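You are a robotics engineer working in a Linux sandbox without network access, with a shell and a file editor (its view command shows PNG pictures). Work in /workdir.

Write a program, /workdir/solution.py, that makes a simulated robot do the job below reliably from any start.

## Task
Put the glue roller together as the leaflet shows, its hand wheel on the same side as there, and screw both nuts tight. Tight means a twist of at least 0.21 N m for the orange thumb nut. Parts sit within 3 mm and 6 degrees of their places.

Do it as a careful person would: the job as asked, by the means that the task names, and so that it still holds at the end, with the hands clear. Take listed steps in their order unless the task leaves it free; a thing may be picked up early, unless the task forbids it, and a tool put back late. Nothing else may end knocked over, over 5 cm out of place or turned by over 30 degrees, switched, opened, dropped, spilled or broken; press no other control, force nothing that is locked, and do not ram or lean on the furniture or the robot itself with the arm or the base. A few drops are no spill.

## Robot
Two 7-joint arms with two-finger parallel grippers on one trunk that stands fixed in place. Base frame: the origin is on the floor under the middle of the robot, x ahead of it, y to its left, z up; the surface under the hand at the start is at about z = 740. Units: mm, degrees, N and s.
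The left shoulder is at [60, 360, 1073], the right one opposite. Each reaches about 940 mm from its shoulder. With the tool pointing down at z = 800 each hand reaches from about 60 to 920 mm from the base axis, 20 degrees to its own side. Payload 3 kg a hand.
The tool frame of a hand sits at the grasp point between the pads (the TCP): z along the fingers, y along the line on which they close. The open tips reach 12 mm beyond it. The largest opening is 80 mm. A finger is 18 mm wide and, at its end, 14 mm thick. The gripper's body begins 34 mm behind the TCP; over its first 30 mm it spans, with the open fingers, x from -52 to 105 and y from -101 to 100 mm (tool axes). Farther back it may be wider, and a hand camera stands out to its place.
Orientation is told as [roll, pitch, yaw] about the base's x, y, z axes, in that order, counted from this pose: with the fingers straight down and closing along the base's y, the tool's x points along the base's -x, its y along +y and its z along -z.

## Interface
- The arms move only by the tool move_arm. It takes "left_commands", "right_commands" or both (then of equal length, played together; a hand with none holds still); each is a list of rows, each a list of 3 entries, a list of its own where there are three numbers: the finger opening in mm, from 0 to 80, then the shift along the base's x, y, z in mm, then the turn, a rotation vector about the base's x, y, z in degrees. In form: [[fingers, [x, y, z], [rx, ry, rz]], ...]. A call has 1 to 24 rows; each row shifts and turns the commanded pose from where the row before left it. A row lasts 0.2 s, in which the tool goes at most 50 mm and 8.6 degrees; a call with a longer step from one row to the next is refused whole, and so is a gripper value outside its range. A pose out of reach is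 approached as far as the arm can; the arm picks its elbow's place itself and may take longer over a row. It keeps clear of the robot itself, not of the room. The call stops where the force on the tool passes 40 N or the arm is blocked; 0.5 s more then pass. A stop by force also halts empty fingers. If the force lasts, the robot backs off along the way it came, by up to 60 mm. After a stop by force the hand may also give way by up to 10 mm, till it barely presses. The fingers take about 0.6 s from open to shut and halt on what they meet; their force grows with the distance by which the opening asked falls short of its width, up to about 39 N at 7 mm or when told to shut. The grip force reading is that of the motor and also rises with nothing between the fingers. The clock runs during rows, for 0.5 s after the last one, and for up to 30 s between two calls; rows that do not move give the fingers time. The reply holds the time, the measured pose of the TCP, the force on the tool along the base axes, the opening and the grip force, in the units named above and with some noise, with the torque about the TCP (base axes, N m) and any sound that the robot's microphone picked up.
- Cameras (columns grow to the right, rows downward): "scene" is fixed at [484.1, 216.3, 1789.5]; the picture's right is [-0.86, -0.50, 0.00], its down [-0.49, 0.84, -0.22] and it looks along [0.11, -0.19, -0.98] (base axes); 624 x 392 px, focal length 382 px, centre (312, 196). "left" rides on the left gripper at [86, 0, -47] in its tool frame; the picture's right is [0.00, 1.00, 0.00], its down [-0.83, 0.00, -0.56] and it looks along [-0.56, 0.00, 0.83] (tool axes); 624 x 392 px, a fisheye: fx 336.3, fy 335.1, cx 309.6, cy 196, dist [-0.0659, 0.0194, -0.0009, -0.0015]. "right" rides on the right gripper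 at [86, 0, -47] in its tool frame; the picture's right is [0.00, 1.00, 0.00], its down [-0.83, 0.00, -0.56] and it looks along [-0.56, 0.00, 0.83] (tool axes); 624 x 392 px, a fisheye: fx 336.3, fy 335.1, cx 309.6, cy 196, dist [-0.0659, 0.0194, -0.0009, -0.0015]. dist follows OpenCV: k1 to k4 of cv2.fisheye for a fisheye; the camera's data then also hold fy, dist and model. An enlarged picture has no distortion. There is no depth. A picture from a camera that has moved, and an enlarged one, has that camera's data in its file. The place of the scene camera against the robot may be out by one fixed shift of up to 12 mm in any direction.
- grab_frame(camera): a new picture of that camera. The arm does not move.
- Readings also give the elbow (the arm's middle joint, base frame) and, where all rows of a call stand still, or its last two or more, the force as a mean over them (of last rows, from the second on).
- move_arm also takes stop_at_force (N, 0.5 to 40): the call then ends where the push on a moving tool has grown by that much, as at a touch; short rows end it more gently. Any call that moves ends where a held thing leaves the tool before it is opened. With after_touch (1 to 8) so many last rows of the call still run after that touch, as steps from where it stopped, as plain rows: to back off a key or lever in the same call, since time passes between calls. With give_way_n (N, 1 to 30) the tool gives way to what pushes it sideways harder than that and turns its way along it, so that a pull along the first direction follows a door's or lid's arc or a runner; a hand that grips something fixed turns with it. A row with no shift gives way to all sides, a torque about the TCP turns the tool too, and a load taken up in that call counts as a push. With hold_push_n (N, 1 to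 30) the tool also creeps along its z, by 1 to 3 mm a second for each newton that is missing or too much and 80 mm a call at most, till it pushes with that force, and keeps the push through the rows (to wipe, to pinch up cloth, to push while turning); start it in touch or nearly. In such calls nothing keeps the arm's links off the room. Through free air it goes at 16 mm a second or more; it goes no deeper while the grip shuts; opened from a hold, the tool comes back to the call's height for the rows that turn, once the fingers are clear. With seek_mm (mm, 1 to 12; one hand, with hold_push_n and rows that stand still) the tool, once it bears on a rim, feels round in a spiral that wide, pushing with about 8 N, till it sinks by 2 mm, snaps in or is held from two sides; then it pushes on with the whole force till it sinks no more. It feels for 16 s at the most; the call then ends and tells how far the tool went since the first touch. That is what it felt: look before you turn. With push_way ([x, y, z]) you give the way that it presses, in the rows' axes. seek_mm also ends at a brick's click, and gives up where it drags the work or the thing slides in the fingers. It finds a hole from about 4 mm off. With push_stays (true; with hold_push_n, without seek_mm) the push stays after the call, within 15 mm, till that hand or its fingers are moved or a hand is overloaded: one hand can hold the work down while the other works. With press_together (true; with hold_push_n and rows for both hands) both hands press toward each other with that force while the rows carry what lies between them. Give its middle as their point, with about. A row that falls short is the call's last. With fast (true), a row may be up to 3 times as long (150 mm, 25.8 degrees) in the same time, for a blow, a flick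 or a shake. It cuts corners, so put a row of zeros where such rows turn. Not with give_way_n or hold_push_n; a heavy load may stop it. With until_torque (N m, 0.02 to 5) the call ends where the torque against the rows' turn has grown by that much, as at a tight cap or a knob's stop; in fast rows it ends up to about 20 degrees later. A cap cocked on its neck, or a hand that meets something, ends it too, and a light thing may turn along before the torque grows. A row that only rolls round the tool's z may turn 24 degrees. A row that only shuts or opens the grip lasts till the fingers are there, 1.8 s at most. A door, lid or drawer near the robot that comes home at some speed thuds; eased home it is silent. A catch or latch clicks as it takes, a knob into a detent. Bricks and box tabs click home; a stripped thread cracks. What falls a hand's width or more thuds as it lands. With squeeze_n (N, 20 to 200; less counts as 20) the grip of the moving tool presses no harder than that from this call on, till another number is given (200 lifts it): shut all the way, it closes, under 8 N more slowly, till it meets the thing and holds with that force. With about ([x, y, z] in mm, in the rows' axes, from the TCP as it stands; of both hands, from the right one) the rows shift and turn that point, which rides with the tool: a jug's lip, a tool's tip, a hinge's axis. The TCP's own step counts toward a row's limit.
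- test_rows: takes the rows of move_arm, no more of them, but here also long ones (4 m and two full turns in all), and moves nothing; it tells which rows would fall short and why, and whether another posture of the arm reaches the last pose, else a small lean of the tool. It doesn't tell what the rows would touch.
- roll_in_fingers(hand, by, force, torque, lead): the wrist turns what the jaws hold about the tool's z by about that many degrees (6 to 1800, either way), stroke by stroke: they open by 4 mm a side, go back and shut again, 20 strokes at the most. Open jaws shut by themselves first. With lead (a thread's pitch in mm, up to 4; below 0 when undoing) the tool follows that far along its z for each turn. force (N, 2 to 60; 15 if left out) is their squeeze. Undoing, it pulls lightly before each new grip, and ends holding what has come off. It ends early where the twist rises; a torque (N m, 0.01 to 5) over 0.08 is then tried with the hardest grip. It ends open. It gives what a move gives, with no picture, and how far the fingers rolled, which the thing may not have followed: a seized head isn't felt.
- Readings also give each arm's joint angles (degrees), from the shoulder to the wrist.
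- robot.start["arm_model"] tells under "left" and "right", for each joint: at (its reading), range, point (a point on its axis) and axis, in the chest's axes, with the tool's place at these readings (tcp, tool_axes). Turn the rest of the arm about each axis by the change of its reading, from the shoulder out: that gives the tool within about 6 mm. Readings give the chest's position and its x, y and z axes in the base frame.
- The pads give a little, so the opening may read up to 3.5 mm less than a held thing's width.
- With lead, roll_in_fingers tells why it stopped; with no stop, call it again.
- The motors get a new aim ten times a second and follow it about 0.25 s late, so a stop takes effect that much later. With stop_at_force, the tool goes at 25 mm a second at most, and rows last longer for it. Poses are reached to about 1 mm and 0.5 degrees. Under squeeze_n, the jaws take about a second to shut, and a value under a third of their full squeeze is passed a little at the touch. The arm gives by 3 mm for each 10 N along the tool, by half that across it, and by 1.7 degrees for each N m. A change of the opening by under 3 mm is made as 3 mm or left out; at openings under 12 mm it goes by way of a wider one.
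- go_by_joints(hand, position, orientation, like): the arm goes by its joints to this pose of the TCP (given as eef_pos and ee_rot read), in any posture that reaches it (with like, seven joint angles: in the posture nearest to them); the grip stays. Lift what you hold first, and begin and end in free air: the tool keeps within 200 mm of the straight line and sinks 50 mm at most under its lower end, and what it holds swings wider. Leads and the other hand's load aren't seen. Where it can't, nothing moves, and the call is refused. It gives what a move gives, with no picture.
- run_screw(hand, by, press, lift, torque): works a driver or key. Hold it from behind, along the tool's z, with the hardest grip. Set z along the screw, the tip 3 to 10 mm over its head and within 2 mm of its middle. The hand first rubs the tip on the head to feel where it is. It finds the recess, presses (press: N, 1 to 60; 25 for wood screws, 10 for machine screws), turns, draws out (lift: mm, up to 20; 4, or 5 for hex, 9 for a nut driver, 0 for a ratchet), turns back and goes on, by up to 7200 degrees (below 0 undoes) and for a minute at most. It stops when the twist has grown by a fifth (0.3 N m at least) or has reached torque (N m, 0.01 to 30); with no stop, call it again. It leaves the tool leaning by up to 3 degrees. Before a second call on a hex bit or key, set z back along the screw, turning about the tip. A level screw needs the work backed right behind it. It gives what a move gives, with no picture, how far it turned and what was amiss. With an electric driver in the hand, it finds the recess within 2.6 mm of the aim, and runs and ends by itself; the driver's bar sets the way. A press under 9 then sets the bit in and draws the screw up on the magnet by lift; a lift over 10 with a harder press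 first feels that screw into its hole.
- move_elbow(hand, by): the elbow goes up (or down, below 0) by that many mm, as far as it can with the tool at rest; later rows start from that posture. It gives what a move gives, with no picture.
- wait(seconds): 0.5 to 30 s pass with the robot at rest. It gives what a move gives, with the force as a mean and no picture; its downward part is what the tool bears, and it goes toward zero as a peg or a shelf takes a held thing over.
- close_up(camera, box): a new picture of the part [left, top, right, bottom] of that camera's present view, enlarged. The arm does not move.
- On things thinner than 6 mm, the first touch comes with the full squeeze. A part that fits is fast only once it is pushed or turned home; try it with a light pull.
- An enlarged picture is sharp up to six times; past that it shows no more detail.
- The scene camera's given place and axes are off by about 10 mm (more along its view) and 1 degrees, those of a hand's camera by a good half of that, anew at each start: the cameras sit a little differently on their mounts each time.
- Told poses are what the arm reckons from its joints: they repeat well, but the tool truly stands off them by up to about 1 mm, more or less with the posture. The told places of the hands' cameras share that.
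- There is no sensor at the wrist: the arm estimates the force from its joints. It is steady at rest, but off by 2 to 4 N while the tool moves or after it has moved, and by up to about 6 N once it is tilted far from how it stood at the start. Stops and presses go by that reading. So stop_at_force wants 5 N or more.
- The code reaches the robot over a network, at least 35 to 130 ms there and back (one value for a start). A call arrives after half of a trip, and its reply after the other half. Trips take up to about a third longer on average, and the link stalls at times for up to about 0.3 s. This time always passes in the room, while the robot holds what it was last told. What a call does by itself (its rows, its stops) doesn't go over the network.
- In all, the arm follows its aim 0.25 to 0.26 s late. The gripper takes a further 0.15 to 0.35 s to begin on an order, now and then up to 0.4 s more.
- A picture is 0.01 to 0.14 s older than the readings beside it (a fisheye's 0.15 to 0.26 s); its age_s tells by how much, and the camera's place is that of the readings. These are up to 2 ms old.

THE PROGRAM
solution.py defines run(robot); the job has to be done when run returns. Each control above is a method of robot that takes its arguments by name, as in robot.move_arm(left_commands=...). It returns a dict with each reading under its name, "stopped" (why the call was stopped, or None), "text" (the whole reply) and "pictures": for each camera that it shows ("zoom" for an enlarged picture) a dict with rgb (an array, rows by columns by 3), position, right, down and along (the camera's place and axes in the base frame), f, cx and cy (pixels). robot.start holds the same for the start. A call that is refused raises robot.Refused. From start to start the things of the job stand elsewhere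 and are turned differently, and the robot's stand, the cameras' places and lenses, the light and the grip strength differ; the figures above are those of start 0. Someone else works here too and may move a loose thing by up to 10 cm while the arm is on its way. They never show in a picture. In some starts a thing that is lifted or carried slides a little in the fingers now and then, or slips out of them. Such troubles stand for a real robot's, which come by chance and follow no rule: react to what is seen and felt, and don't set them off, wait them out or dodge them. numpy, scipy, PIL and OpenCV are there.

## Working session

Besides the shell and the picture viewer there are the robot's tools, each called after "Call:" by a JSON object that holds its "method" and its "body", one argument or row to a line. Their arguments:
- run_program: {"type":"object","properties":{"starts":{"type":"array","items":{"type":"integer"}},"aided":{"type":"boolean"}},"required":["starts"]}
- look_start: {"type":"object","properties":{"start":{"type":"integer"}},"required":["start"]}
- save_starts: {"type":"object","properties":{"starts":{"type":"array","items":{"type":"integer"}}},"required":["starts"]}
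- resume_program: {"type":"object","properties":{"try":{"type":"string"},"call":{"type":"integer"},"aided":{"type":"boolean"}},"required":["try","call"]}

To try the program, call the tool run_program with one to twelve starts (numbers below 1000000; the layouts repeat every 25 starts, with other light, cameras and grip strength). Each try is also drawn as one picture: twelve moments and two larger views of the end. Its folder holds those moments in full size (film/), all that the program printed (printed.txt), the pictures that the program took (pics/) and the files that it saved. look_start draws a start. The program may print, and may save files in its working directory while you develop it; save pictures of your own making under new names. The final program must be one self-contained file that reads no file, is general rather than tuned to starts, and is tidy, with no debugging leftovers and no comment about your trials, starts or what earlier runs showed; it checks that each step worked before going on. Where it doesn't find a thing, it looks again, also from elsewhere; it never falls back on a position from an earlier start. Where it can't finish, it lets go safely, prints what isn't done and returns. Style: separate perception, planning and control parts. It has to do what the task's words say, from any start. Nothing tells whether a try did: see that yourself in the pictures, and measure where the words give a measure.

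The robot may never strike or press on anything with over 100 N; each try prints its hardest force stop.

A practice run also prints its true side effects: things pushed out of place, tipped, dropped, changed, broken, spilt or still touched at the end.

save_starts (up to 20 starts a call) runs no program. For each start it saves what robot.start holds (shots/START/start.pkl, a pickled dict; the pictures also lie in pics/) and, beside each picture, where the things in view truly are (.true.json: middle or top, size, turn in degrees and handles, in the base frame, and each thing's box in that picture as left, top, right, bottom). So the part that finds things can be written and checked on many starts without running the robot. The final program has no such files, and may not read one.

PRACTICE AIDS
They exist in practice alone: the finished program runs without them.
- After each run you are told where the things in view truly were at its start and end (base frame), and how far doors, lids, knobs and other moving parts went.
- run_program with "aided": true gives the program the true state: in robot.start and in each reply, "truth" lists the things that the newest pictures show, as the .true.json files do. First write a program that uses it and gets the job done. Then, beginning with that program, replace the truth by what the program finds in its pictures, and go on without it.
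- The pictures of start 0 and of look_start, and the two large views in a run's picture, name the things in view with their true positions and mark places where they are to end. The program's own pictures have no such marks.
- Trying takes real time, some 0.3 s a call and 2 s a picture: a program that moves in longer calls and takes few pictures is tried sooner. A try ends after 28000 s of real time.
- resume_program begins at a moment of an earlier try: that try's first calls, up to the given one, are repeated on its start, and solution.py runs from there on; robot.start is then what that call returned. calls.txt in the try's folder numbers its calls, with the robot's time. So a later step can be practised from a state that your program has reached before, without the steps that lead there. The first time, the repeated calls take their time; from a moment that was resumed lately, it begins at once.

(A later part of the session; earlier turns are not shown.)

View /workdir/tmp/a.png

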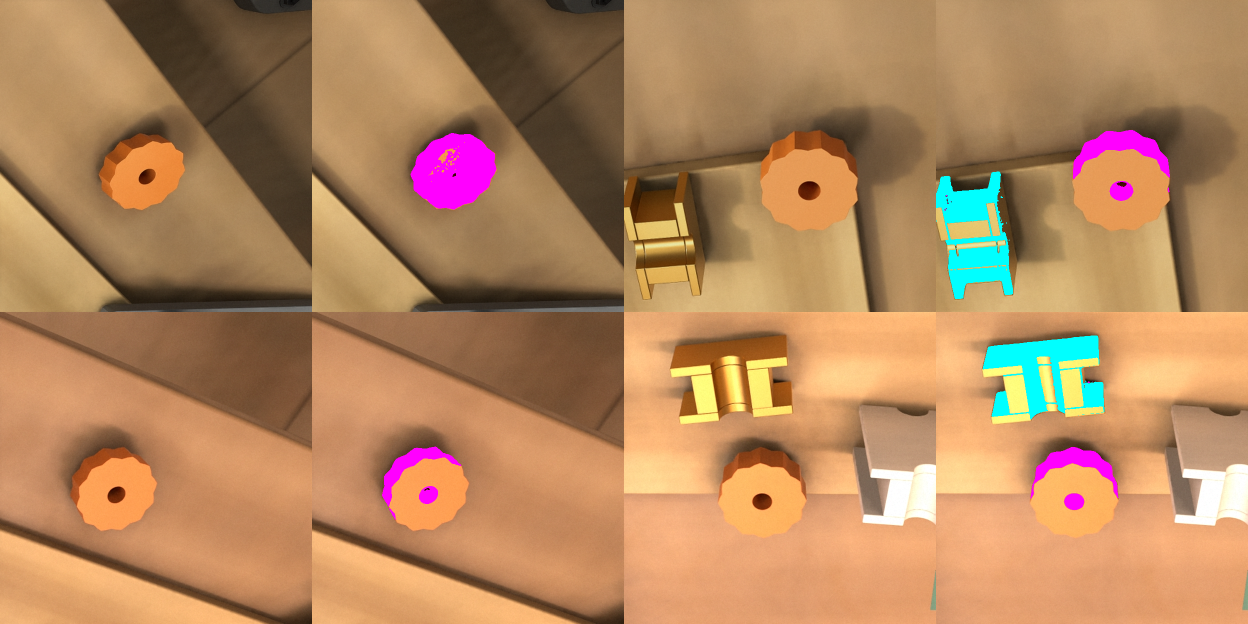

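```bash
cd /workdir && ls && wc -l src/*.py && cat build.py
```

```text
base.py
build.py
cmp.py
dev.py
dims.py
drops.py
ed.py
ex1.py
ex2.py
ex3.py
ex4.py
ex5.py
ex_job.py
ex_nut.py
ex_survey.py
ex_t.py
hooks.py
lib.py
meas.py
offline.py
pics
pr.sh
py
quick.py
res.py
runs
sh.py
sheet.py
shots
solution.py
src
start0
summ.py
tab.py
tmp
why.py
   280 src/00_geometry.py
   261 src/10_parts.py
   486 src/20_perception.py
   220 src/30_planning.py
   301 src/32_grasps.py
   116 src/34_drag.py
   116 src/40_control.py
   300 src/50_survey.py
   209 src/60_handling.py
   130 src/70_job.py
  2419 total
"""build.py [dev files...]: join src/*.py (and the dev files) into solution.py"""
import glob,sys
text=''.join(open(f).read() for f in sorted(glob.glob('/workdir/src/*.py')))
open('/workdir/lib.py','w').write(text)
if sys.argv[1:]!=['lib']:
    for f in sys.argv[1:]: text+='\n\n'+open(f).read()
    open('/workdir/solution.py','w').write(text)
```

```bash
cd /workdir && cat src/00_geometry.py src/10_parts.py
```

```text
"""Assemble the glue roller: find each part by fitting its shape to the hand cameras' pictures,
plan a grasp that suits both the pick and the fit, put the part in, and check it."""
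import itertools
from dataclasses import dataclass, field
from functools import cached_property, lru_cache, partial

import cv2
import numpy as np
from numpy.lib.stride_tricks import sliding_window_view
from scipy.linalg import block_diag
from scipy.optimize import least_squares
from scipy.spatial import ConvexHull
from scipy.spatial.transform import Rotation

# ======================================================================================
# Geometry: poses are 4 x 4 matrices, lengths are in mm and angles in degrees
# ======================================================================================
EX, EY, EZ = np.eye(3)


def pose(position=(0, 0, 0), rotation=None):
    result = np.eye(4)
    result[:3, 3] = position
    if rotation is not None:
        result[:3, :3] = rotation
    return result


def shift(x=0.0, y=0.0, z=0.0):
    return pose((x, y, z))


def turn(axis, angle=1.0):
    return pose(rotation=Rotation.from_rotvec(np.asarray(axis, float) * angle, degrees=True).as_matrix())


def turn_about(point, axis, angle=1.0):
    return pose(point) @ turn(axis, angle) @ pose(-np.asarray(point, float))


inverse = np.linalg.inv


def apply(transform, points):
    return np.asarray(points, float) @ transform[:3, :3].T + transform[:3, 3]


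def unit(vectors):
    vectors = np.asarray(vectors, float)
    return vectors / np.maximum(np.linalg.norm(vectors, axis=-1, keepdims=True), 1e-12)


def rotation_vector(transform):
    return Rotation.from_matrix(transform[:3, :3]).as_rotvec(degrees=True)


def angle_between(a, b):
    return float(np.degrees(np.arccos(np.clip(unit(a) @ unit(b), -1, 1))))


def difference(a, b):
    """Distance and angle between two poses."""
    return (float(np.linalg.norm(a[:3, 3] - b[:3, 3])),
            float(np.linalg.norm(rotation_vector(inverse(a) @ b))))


def heading(transform):
    return float(np.degrees(np.arctan2(transform[1, 0], transform[0, 0])))


def wrap(angle, period=360.0):
    return (angle + period / 2) % period - period / 2


def nudge(steps):
    """Poses for shifts (mm) and turns (radians), six numbers each."""
    steps = np.asarray(steps, float)
    result = np.tile(np.eye(4), steps.shape[:-1] + (1, 1))
    result[..., :3, 3] = steps[..., :3]
    result[..., :3, :3] = Rotation.from_rotvec(steps[..., 3:]).as_matrix()
    return result


def align(a, b):
    """Smallest turn that takes direction a to direction b."""
    axis = np.cross(a, b)
    if np.linalg.norm(axis) < 1e-9:
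        axis = np.cross(a, EX if abs(unit(a)[0]) < 0.9 else EY)
    return turn(unit(axis), angle_between(a, b))


def blend(a, b, share):
    """Pose on the straight way from a to b."""
    result = turn(rotation_vector(b @ inverse(a)), share) @ a
    result[:3, 3] = a[:3, 3] + share * (b[:3, 3] - a[:3, 3])
    return result


def sphere_points(count):
    heights = 1 - (2 * np.arange(count) + 1) / count
    angles = np.arange(count) * np.pi * (3 - np.sqrt(5))
    return np.c_[np.sqrt(1 - heights ** 2)[:, None] * np.c_[np.cos(angles), np.sin(angles)], heights]


def arc(centre, radius, start, end, count):
    angles = np.radians(np.linspace(start, end, count))
    return [(centre[0] + radius * np.cos(a), centre[1] + radius * np.sin(a)) for a in angles]


def circle(centre, radius, count=32):
    return arc(centre, radius, 0, 360, count + 1)[:-1]


def rectangle(x0, x1, y0, y1, radius=0.0):
    if not radius:
        return [(x0, y0), (x1, y0), (x1, y1), (x0, y1)]
    corners = [(x0 + radius, y0 + radius), (x1 - radius, y0 + radius),
               (x1 - radius, y1 - radius), (x0 + radius, y1 - radius)]
    return [p for k, c in enumerate(corners) for p in arc(c, radius, 180 + 90 * k, 270 + 90 * k, 6)]


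def grid(low, high, spacing):
    """Middles of cells of about that size that fill a rectangle."""
    size = np.asarray(high) - low
    counts = np.maximum(np.round(size / spacing), 1).astype(int)
    return [low + (np.array(cell) + 0.5) * size / counts for cell in np.ndindex(*counts)]


ALONG_X = pose(rotation=np.array([EY, EZ, EX]).T)
DIRECTIONS = sphere_points(400)


class Solids:
    """A union of convex bodies, each given by the points that span it."""

    def __init__(self, bodies):
        self.bodies = [np.asarray(body, float) for body in bodies]
        planes = [np.unique(ConvexHull(body).equations.round(5), axis=0) for body in self.bodies]
        self.starts = np.cumsum([0] + [len(p) for p in planes[:-1]])
        self.planes = np.vstack(planes).astype(np.float32)
        self.corners = np.vstack(self.bodies)
        self.low, self.high = self.corners.min(0), self.corners.max(0)

    @cached_property
    def cloud(self):
        """Points along the bodies' edges."""
        lines = []
        for body in self.bodies:
            pairs = {tuple(sorted(pair)) for face in ConvexHull(body).simplices
                     for pair in itertools.combinations(face, 2)}
            lines += [np.linspace(body[a], body[b], int(np.linalg.norm(body[a] - body[b]) / 4) + 2)
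                      for a, b in pairs]
        points = np.vstack([self.corners] + lines)
        return points[np.unique(np.floor(points / 2.5), axis=0, return_index=True)[1]]

    def heights(self, points):
        return self.planes[:, :3] @ np.asarray(points, np.float32).T + self.planes[:, 3:]

    def distance(self, points):
        """Lower bound of each point's distance, negative inside."""
        return np.maximum.reduceat(self.heights(points), self.starts).min(0)

    def clearance(self, points, enough):
        """Least distance of the points, or `enough` if all are farther."""
        near = points[((points > self.low - enough) & (points < self.high + enough)).all(1)]
        return min(enough, float(self.distance(near).min())) if len(near) else enough

    def hides(self, points, eye, skin=0.25):
        """Whether the line from each point to the eye runs through a body."""
        near = self.heights(points) + skin
        rate = self.heights(eye[None]) + skin - near
        rate[np.abs(rate) < 1e-6] = 1e-6
        meet = -near / rate
        enter = np.maximum.reduceat(np.where(rate < 0, meet, 0), self.starts)
        leave = np.minimum.reduceat(np.where(rate > 0, meet, 1), self.starts)
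        return (np.maximum(enter, 0) < np.minimum(leave, 1)).any(0)


class Shape:
    """A rigid thing: points on its edges for fitting it to pictures, and solids for what it fills."""

    def __init__(self, spacing, bevel=0.0):
        self.spacing, self.bevel = spacing, bevel
        self._edges, self._bodies, self._outlines = [], [], {}

    def edge(self, a, b, face_a, face_b, place=np.eye(4), drawn=False):
        a, b = apply(place, a), apply(place, b)
        faces = unit([face_a, face_b]) @ place[:3, :3].T
        length = np.linalg.norm(b - a)
        count = max(1, round(round(length + 0.137) / self.spacing))
        creased = faces[0] @ faces[1] < np.cos(np.radians(28))
        traits = [creased or drawn, min(length / count / self.spacing, 1.0), self.bevel * creased]
        for share in (np.arange(count) + 0.5) / count:
            self._edges.append(np.r_[a + share * (b - a), (b - a) / length, faces.ravel(), traits])

    def body(self, points, place=np.eye(4)):
        self._bodies.append(apply(place, points))

    def block(self, outline, low, high, place=np.eye(4)):
        self.body([(x, y, z) for x, y in outline for z in (low, high)], place)

    def walls(self, outline, low, high, place=np.eye(4), rims=(True, True)):
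        """Edges of a counter-clockwise outline that is drawn out from low to high."""
        outline = np.asarray(outline, float)
        sides = np.roll(outline, -1, 0) - outline
        faces = np.c_[sides[:, 1], -sides[:, 0], np.zeros(len(sides))]
        for k, (corner, side) in enumerate(zip(outline, sides)):
            self.edge((*corner, low), (*corner, high), faces[k - 1], faces[k], place)
            for z, cap, wanted in zip((low, high), (-EZ, EZ), rims):
                if wanted:
                    self.edge((*corner, z), (*(corner + side), z), faces[k], cap, place)

    def rim(self, outline, z, face, place=np.eye(4)):
        """An outline that shows whenever the face that it lies in does."""
        for a, b in zip(outline, np.roll(outline, -1, 0)):
            self.edge((*a, z), (*b, z), face, face, place, drawn=True)

    def prism(self, outline, low, high, place=np.eye(4), rims=(True, True)):
        self.walls(outline, low, high, place, rims)
        self.block(outline, low, high, place)

    def lathe(self, profile, place=np.eye(4), count=32, rims=(True, True)):
        """A convex turned body from (radius, z) pairs with rising z."""
        profile = np.asarray(profile, float)
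        slopes = [(0, -1)] + [(dz, -dr) for dr, dz in np.diff(profile, axis=0)] + [(0, 1)]
        wanted = [rims[0]] + [True] * (len(profile) - 2) + [rims[1]]

        def at(pair, k):
            angle = 2 * np.pi * k / count
            return pair[0] * np.cos(angle), pair[0] * np.sin(angle), pair[1]

        for k in range(count):
            for i, ring in enumerate(profile):
                if wanted[i]:
                    self.edge(at(ring, k), at(ring, k + 1), at(slopes[i], k + 0.5),
                              at(slopes[i + 1], k + 0.5), place)
                if i:
                    self.edge(at(profile[i - 1], k), at(ring, k), at(slopes[i], k - 0.5),
                              at(slopes[i], k + 0.5), place)
        self.body([at(ring, k * count / 16) for ring in profile for k in range(16)], place)

    def finish(self):
        table = np.array(self._edges)
        self.points, self.tangents, self.face_a, self.face_b = np.split(table[:, :12], 4, axis=1)
        self.sharp, self.weights, self.bevels = table[:, 12] > 0, table[:, 13], table[:, 14:]
        self.solids = Solids(self._bodies)
        self.centre = (self.solids.low + self.solids.high) / 2
        self.radius = float(np.linalg.norm(self.solids.corners - self.centre, axis=1).max())
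        spread = self.solids.low + (self.solids.high - self.solids.low) * (
            np.arange(2000)[:, None] * np.sqrt([2, 3, 5]) % 1)
        self.inner = spread[self.solids.distance(spread) < -0.5][:30]
        return self

    def facing(self, eye):
        """Indices of the edge points that an eye at this place can see."""
        sight = eye - self.points
        front_a, front_b = (self.face_a * sight).sum(1) > 0, (self.face_b * sight).sum(1) > 0
        index = np.flatnonzero((front_a != front_b) | (self.sharp & front_a))
        return index[~self.solids.hides(self.points[index], eye)]

    def outline(self, direction, count=80):
        """Indices of evenly spread edge points that show from about this direction."""
        key = int(np.argmax(DIRECTIONS @ direction))
        if key not in self._outlines:
            index = self.facing(self.centre + 350 * DIRECTIONS[key])
            total = np.cumsum(self.weights[index])
            self._outlines[key] = index[np.searchsorted(total, (np.arange(count) + 0.5) * total[-1] / count)]
        return self._outlines[key]

    def seen_at(self, index, eye):
        """Where these edge points show, their rounding allowed for, and how exactly (0 to 1)."""
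        points, bevels = self.points[index], self.bevels[index]
        face_a, face_b, sight = self.face_a[index], self.face_b[index], eye - self.points[index]
        outline = ((face_a * sight).sum(1) * (face_b * sight).sum(1) < 0)[:, None]
        middle = unit(face_a + face_b)
        grazing = unit(np.cross(self.tangents[index], sight))
        grazing *= np.sign((grazing * middle).sum(1, keepdims=True))
        core = points - bevels * middle / np.maximum((middle * face_a).sum(1, keepdims=True), 0.5)
        return (core + bevels * np.where(outline, grazing, middle),
                np.where(outline, 1.0, 1 / (1 + 3 * bevels))[:, 0])


# ======================================================================================
# The kit: shapes, where they may be gripped, and the leaflet's steps
# ======================================================================================
TABLE_TOP = 740.0
BOARD_THICKNESS = 8.0
UPRIGHT_X, POST_Y, POST_TOP, STUD_TOP = 72.0, 20.5, 112.8, 128.0
FINGER_TIP = 12.3
FULL_OPENING = 80.0


def frame_shape():
    """Origin on the table under the rollers' middle; x points to the hand wheel, y away from the feed."""
    shape = Shape(3, 1.2)
    shape.prism(rectangle(-100, 100, -88, 52), 0, 10)
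    for side in (-1, 1):
        low, high = side * UPRIGHT_X - 6, side * UPRIGHT_X + 6
        shape.bevel = 1.2
        shape.walls([(-28.4, 10), (28.4, 10), (28.4, POST_TOP), (12.6, POST_TOP), (12.6, 34),
                     (-12.6, 34), (-12.6, POST_TOP), (-28.4, POST_TOP)], low, high, ALONG_X)
        for y0, y1, top in ((-28.4, 28.4, 34), (-28.4, -12.6, POST_TOP), (12.6, 28.4, POST_TOP)):
            shape.block(rectangle(y0, y1, 10, top), low, high, ALONG_X)
        shape.bevel = 0
        shape.lathe([(6, 10), (6, 65)], shift(side * 42, -58), 24)
        for x, y, foot, top in ((UPRIGHT_X, -POST_Y, POST_TOP, 120), (UPRIGHT_X, POST_Y, POST_TOP, STUD_TOP),
                                (42, -58, 65, 72.6)):
            shape.lathe([(3, foot), (3, top - 1.85), (1.87, top)], shift(side * x, y), 16)
        shape.bevel = 0.7
        for x, y, dx, dy in ((27.1, -32.5, 5.8, 1.4), (27.1, 32.5, 5.8, 1.4), (56.5, 0, 1.4, 11.9)):
            shape.prism(rectangle(side * x - dx, side * x + dx, y - dy, y + dy), 10, 12.8)
    return shape.finish()


def board_shape(cradles):
    shape = Shape(4, 1.0)
    shape.prism(rectangle(-125, 125, -130, 130), 0, BOARD_THICKNESS)
    shape.spacing, shape.bevel = 3, 0.5
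    for x, (y, top) in itertools.product((-82, 62), cradles):
        shape.walls([(y - 14, 8), (y + 14, 8), (y + 14, top), (y + 11, top), (y, top - 11),
                     (y - 11, top), (y - 14, top)], x - 5, x + 5, ALONG_X)
        for side in (-1, 1):
            shape.block([(y, 8), (y + 14 * side, 8), (y + 14 * side, top), (y + 11 * side, top),
                         (y, top - 11)], x - 5, x + 5, ALONG_X)
    return shape.finish()


def leaflet_shape():
    shape = Shape(6)
    panel = shift(z=5) @ turn(EX, 60)
    shape.prism(rectangle(-210, 210, 0, 300), -3, 0, panel)
    for y in (8.3, 95.9, 181, 269):
        shape.edge((-201.6, y, 0), (201.6, y, 0), EZ, EZ, panel, drawn=True)
    for x in np.arange(-2, 3) * 100.8:
        shape.edge((x, 8.3, 0), (x, 269, 0), EZ, EZ, panel, drawn=True)
    shape.block([(3, 0), (170, 0), (150, 260)], -208, 208, ALONG_X)
    return shape.finish()


def bearing_shape(height, groove_above, groove_below):
    shape = Shape(1.2, 0.2)
    half, radius = height / 2, 5.43
    below = arc((0, -half), radius, 180, 0, 11) if groove_below else []
    above = arc((0, half), radius, 0, -180, 11) if groove_above else []
    for low, high, width in ((-9.6, -6.6, 18), (6.6, 9.6, 18), (-6.6, 6.6, 12)):
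        shape.walls([(-width, -half), *below, (width, -half), (width, half), *above, (-width, half)],
                    low, high, ALONG_X, rims=(width > 12, width > 12))
        for outline in (rectangle(-width, -radius, -half, half), rectangle(radius, width, -half, half),
                        rectangle(-width, width, radius * groove_below - half, half - radius * groove_above)):
            shape.block(outline, low, high, ALONG_X)
    return shape.finish()


def bar_shape():
    shape = Shape(1.2, 0.2)
    shape.prism(rectangle(-9, 9, -30, 30, 2), -4, 4)
    for y, side in itertools.product((-POST_Y, POST_Y), (-1, 1)):
        shape.rim(circle((0, y), 3.65, 20), 4 * side, side * EZ)
    return shape.finish()


def nut_shape():
    shape = Shape(1.2)
    radii = np.tile([13.87, 14.39, 15, 14.39], 12)
    shape.walls(radii[:, None] * circle((0, 0), 1, 48), 6, 17)
    shape.block(circle((0, 0), 14.3, 12), 6, 17)
    shape.lathe([(8, 0), (8, 6)], rims=(True, False))
    shape.rim(circle((0, 0), 3.4, 20), 17, EZ)
    shape.rim(circle((0, 0), 3.4, 20), 0, -EZ)
    return shape.finish()


def feed_table_shape():
    shape = Shape(2, 0.4)
    shape.prism(rectangle(-56, 56, -26, 26, 3), 0, 8)
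    shape.prism(rectangle(-33, -21, -24, 24), 8, 24)
    for x in (-42, 42):
        shape.rim(circle((x, 0), 3.6, 20), 8, EZ)
        shape.rim(circle((x, 0), 3.6, 20), 0, -EZ)
    return shape.finish()


def trough_shape():
    shape = Shape(2.5, 1.0)
    shape.walls(rectangle(-53.8, 53.8, -28.75, 28.75, 4.2), 1, 29.7)
    shape.rim(rectangle(-51.3, 51.3, -26.3, 26.3, 3), 29.7, EZ)
    shape.block(rectangle(-52, 52, -27, 27, 3), 0, 2)
    for side in (-1, 1):
        shape.block([(-50, side * 28.75), (50, side * 28.75), (53, side * 26.3), (-53, side * 26.3)], 1, 29.7)
        shape.block([(side * 53.8, -25), (side * 53.8, 25), (side * 51.3, 28), (side * 51.3, -28)], 1, 29.7)
    return shape.finish()


def roller_shape(radius, hand_wheel):
    shape = Shape(2.5)
    shape.lathe([(radius, -45), (radius, 45)], ALONG_X, 48)
    for place, end in ((ALONG_X, 92 if hand_wheel else 86), (turn(EZ, 180) @ ALONG_X, 86)):
        shape.lathe([(8, 45), (8, 61)], place, 24)
        shape.lathe([(5, 61), (5, end)], place, 24)
    if hand_wheel:
        shape.lathe([(9, 92), (9, 100)], ALONG_X, 24)
        shape.bevel = 2.0
        shape.lathe([(25, 100), (25, 112)], ALONG_X, 48)
    return shape.finish()


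@lru_cache(maxsize=None)
def hand_solids(inner, outer):
    """The hand in the tool frame, with the room that its fingers sweep between two openings."""
    def layers(*sections):
        return [(x, y, z) for x0, x1, y0, y1, z in sections for x, y in rectangle(x0, x1, y0, y1)]

    inner, outer = inner / 2, outer / 2
    bodies = [layers((-18, 18, -98, 98, -34), (-20, 20, -103, 103, -44), (-28, 28, -100, 100, -105)),
              layers((-52, -28, -17, 17, -83), (-52, -28, -17, 17, -45)),
              [(x, y, z) for x, z in ((74, -62), (92, -47), (100, -47), (112, -68), (92, -84)) for y in (-17, 17)],
              [(x, y, z) for x, z in ((28, -88), (28, -100), (85, -78), (80, -67)) for y in (-6, 6)],
              [(x, y, z) for x, y in circle((0, 0), 50, 12) for z in (-105, -260)]]
    for side in (-1, 1):
        bodies += [layers((-9, 9, side * inner, side * (outer + 14.5), FINGER_TIP),
                          (-9, 9, side * inner, side * (outer + 14.5), -5)),
                   layers((-9, 9, side * (inner + 2), side * (outer + 14.5), -5),
                          (-11, 11, side * (inner + 2), side * (outer + 26.5), -23),
                          (-11, 11, side * (inner + 2), side * (outer + 26.5), -34))]
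    return Solids(bodies)


@dataclass(eq=False)
class Grip:
    """A pair of faces for the pads: boxes between them, in the part's frame, and the ways to take them."""
    axis: np.ndarray
    boxes: list
    bites: tuple
    offsets: tuple = (0,)
    angles: tuple = tuple(range(0, 360, 10))


@dataclass(eq=False)
class Kind:
    """A sort of thing. twins are the turns that leave it the same, berth is extra room kept round it,
    its weight (N) acts at x = balance, and faint allows for edges that show poorly."""
    name: str
    shape: Shape
    colour: str = None
    twins: tuple = (np.eye(4),)
    grips: tuple = ()
    stands: bool = False
    rolls: bool = False
    berth: float = 0.0
    weight: float = 0.5
    balance: float = 0.0
    faint: float = 0.0


@dataclass(eq=False)
class Step:
    """One part's seat in the frame, how far above it the part is lined up, how far it may slide home,
    and how far along x it keeps aside in its slot to pass a roller's shoulder."""
    kind: Kind
    seat: np.ndarray
    entry: float
    fall: float = 0.0
    aside: float = 0.0


COARSE = tuple(range(0, 360, 15))
HALF_TURN = (np.eye(4), turn(EZ, 180))
BOX_TURNS = HALF_TURN + (turn(EX, 180), turn(EY, 180))


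def bearing_kind(name, colour, height, groove_above, groove_below):
    half = height / 2
    flanges = [((x - 1.5, -18, -half), (x + 1.5, 18, half)) for x in (-8.1, 8.1)]
    grips = (Grip(EX, [((-9.6, -18, -half), (9.6, 18, half))], (7.5, 10.3, 14, 19), (0, -6, 6)),
             Grip(EY, flanges, (7.5, 10, 12, 14, 19), (0, -5, 5, -9, 9)),
             Grip(EZ, [((-6, y - 3, -half), (6, y + 3, half)) for y in (-9, 9)], (10, 14), (0, -7, 7), COARSE))
    twins = BOX_TURNS if groove_above == groove_below else HALF_TURN
    return Kind(name, bearing_shape(height, groove_above, groove_below), colour, twins, grips)


def roller_kind(name, colour, radius, hand_wheel, weight):
    grip = Grip(EY, [((-45, -radius, -5), (45, radius, 5))], (13.8,), (0, -10, 10, -16, 16, -24, 24),
                (0, -10, 10, -20, 20, -30, 30))
    twins = [turn(EX, angle) @ flip for angle in (0, -10, 10, -20, 20, -30, 30)
             for flip in HALF_TURN[:1 if hand_wheel else 2]]
    return Kind(name, roller_shape(radius, hand_wheel), colour, tuple(twins), (grip,), rolls=True,
                weight=weight, balance=8.0 * hand_wheel, faint=0.08)


SIDES = (-UPRIGHT_X, UPRIGHT_X)
FRAME = Kind("frame", frame_shape(), "red", stands=True, grips=(
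    *[Grip(EY, [((x - 6, -28.4, 88), (x + 6, 28.4, POST_TOP))], (22,), angles=(0, -10, 10, -20, 20)) for x in SIDES],
    *[Grip(EX, [((x - 6, y - 7.9, 88), (x + 6, y + 7.9, POST_TOP))], (17,), angles=(0, -15, 15, -30, 30))
      for x in SIDES for y in (-POST_Y, POST_Y)]))
LEAFLET = Kind("leaflet", leaflet_shape(), "grey", stands=True, berth=4.0)
BEARING_BOARD = Kind("bearing board", board_shape(()), twins=HALF_TURN, stands=True)
ROLLER_BOARD = Kind("roller board", board_shape(((2, 36), (90, 42))), stands=True)
TROUGH = Kind("glue trough", trough_shape(), "gold", HALF_TURN, (
    Grip(EY, [((-50, -28.75, 1), (50, 28.75, 29.7))], (12, 16, 22), (0, -10, 10, -18, 18, -30, 30)),
    Grip(EZ, [((-50, y - 2, 0), (50, y + 2, 29.7)) for y in (-26.8, 26.8)], (10, 14), (0, -15, 15), COARSE)))
BRONZE = bearing_kind("bronze bearing", "gold", 18, True, False)
NYLON = bearing_kind("nylon bearing", "white", 43, True, True)
CAP = bearing_kind("blue cap", "blue", 17.25, False, True)
STEEL = roller_kind("steel roller", "grey", 22, True, 6.0)
RUBBER = roller_kind("rubber roller", "green", 18, False, 2.0)
BAR = Kind("bridge bar", bar_shape(), "grey", BOX_TURNS, (
    Grip(EX, [((-9, -28, -4), (9, 28, 4))], (2.5, 3.8, 5.3, 6.3, 8, 11), (0, -8, 8, -16, 16)),
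    Grip(EY, [((-7, -30, -4), (7, 30, 4))], (2.5, 3.8, 5.3, 6.3, 8, 11)),
    Grip(EZ, [((-9, -30, -4), (9, 30, 4))], (9, 14), (0, -12, 12), COARSE)))
NUT = Kind("thumb nut", nut_shape(), "orange", tuple(turn(EZ, angle) for angle in range(0, 360, 30)), (
    Grip(EY, [((-5, -14.5, 6), (5, 14.5, 17))], (4, 6.5, 9, 11, 14)),
    Grip(EZ, [((-6, -6, 0), (6, 6, 17))], (9, 13), angles=(0,))))
FEED_TABLE = Kind("feed table", feed_table_shape(), "grey", grips=(
    Grip(EX, [((-33, -24, 8), (-21, 24, 24))], (12.5, 9), (0, -8, 8, -14, 14)),
    Grip(EY, [((-53, -26, 0), (53, 26, 8))], (6.3, 8, 12), (0, -12, 12, 24, -40)),
    Grip(EZ, [((-18, -26, 0), (53, 26, 8))], (12, 18), (0, -16, 16), COARSE)))

STEPS = [Step(TROUGH, shift(z=10), 7),
         *[Step(BRONZE, shift(x, 0, 43), 82, fall=46) for x in SIDES],
         Step(STEEL, shift(z=52), 13),
         *[Step(NYLON, shift(x, 0, 73.5), 64, fall=5, aside=0.5 * np.sign(x)) for x in SIDES],
         Step(RUBBER, shift(z=95), 13),
         *[Step(CAP, shift(x, 0, 103.6), 21, fall=10, aside=0.5 * np.sign(x)) for x in SIDES],
         *[Step(BAR, shift(x, 0, POST_TOP + 4), 18, fall=2) for x in SIDES],
         *[Step(NUT, shift(x, POST_Y, POST_TOP + 8), 10) for x in SIDES],
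         Step(FEED_TABLE, shift(0, -58, 65), 10.5, fall=2)]


@dataclass(eq=False)
class Thing:
    kind: Kind
    pose: np.ndarray
    step: Step = None

    @property
    def centre(self):
        return apply(self.pose, self.kind.shape.centre)

    @property
    def solids(self):
        return self.kind.shape.solids
```

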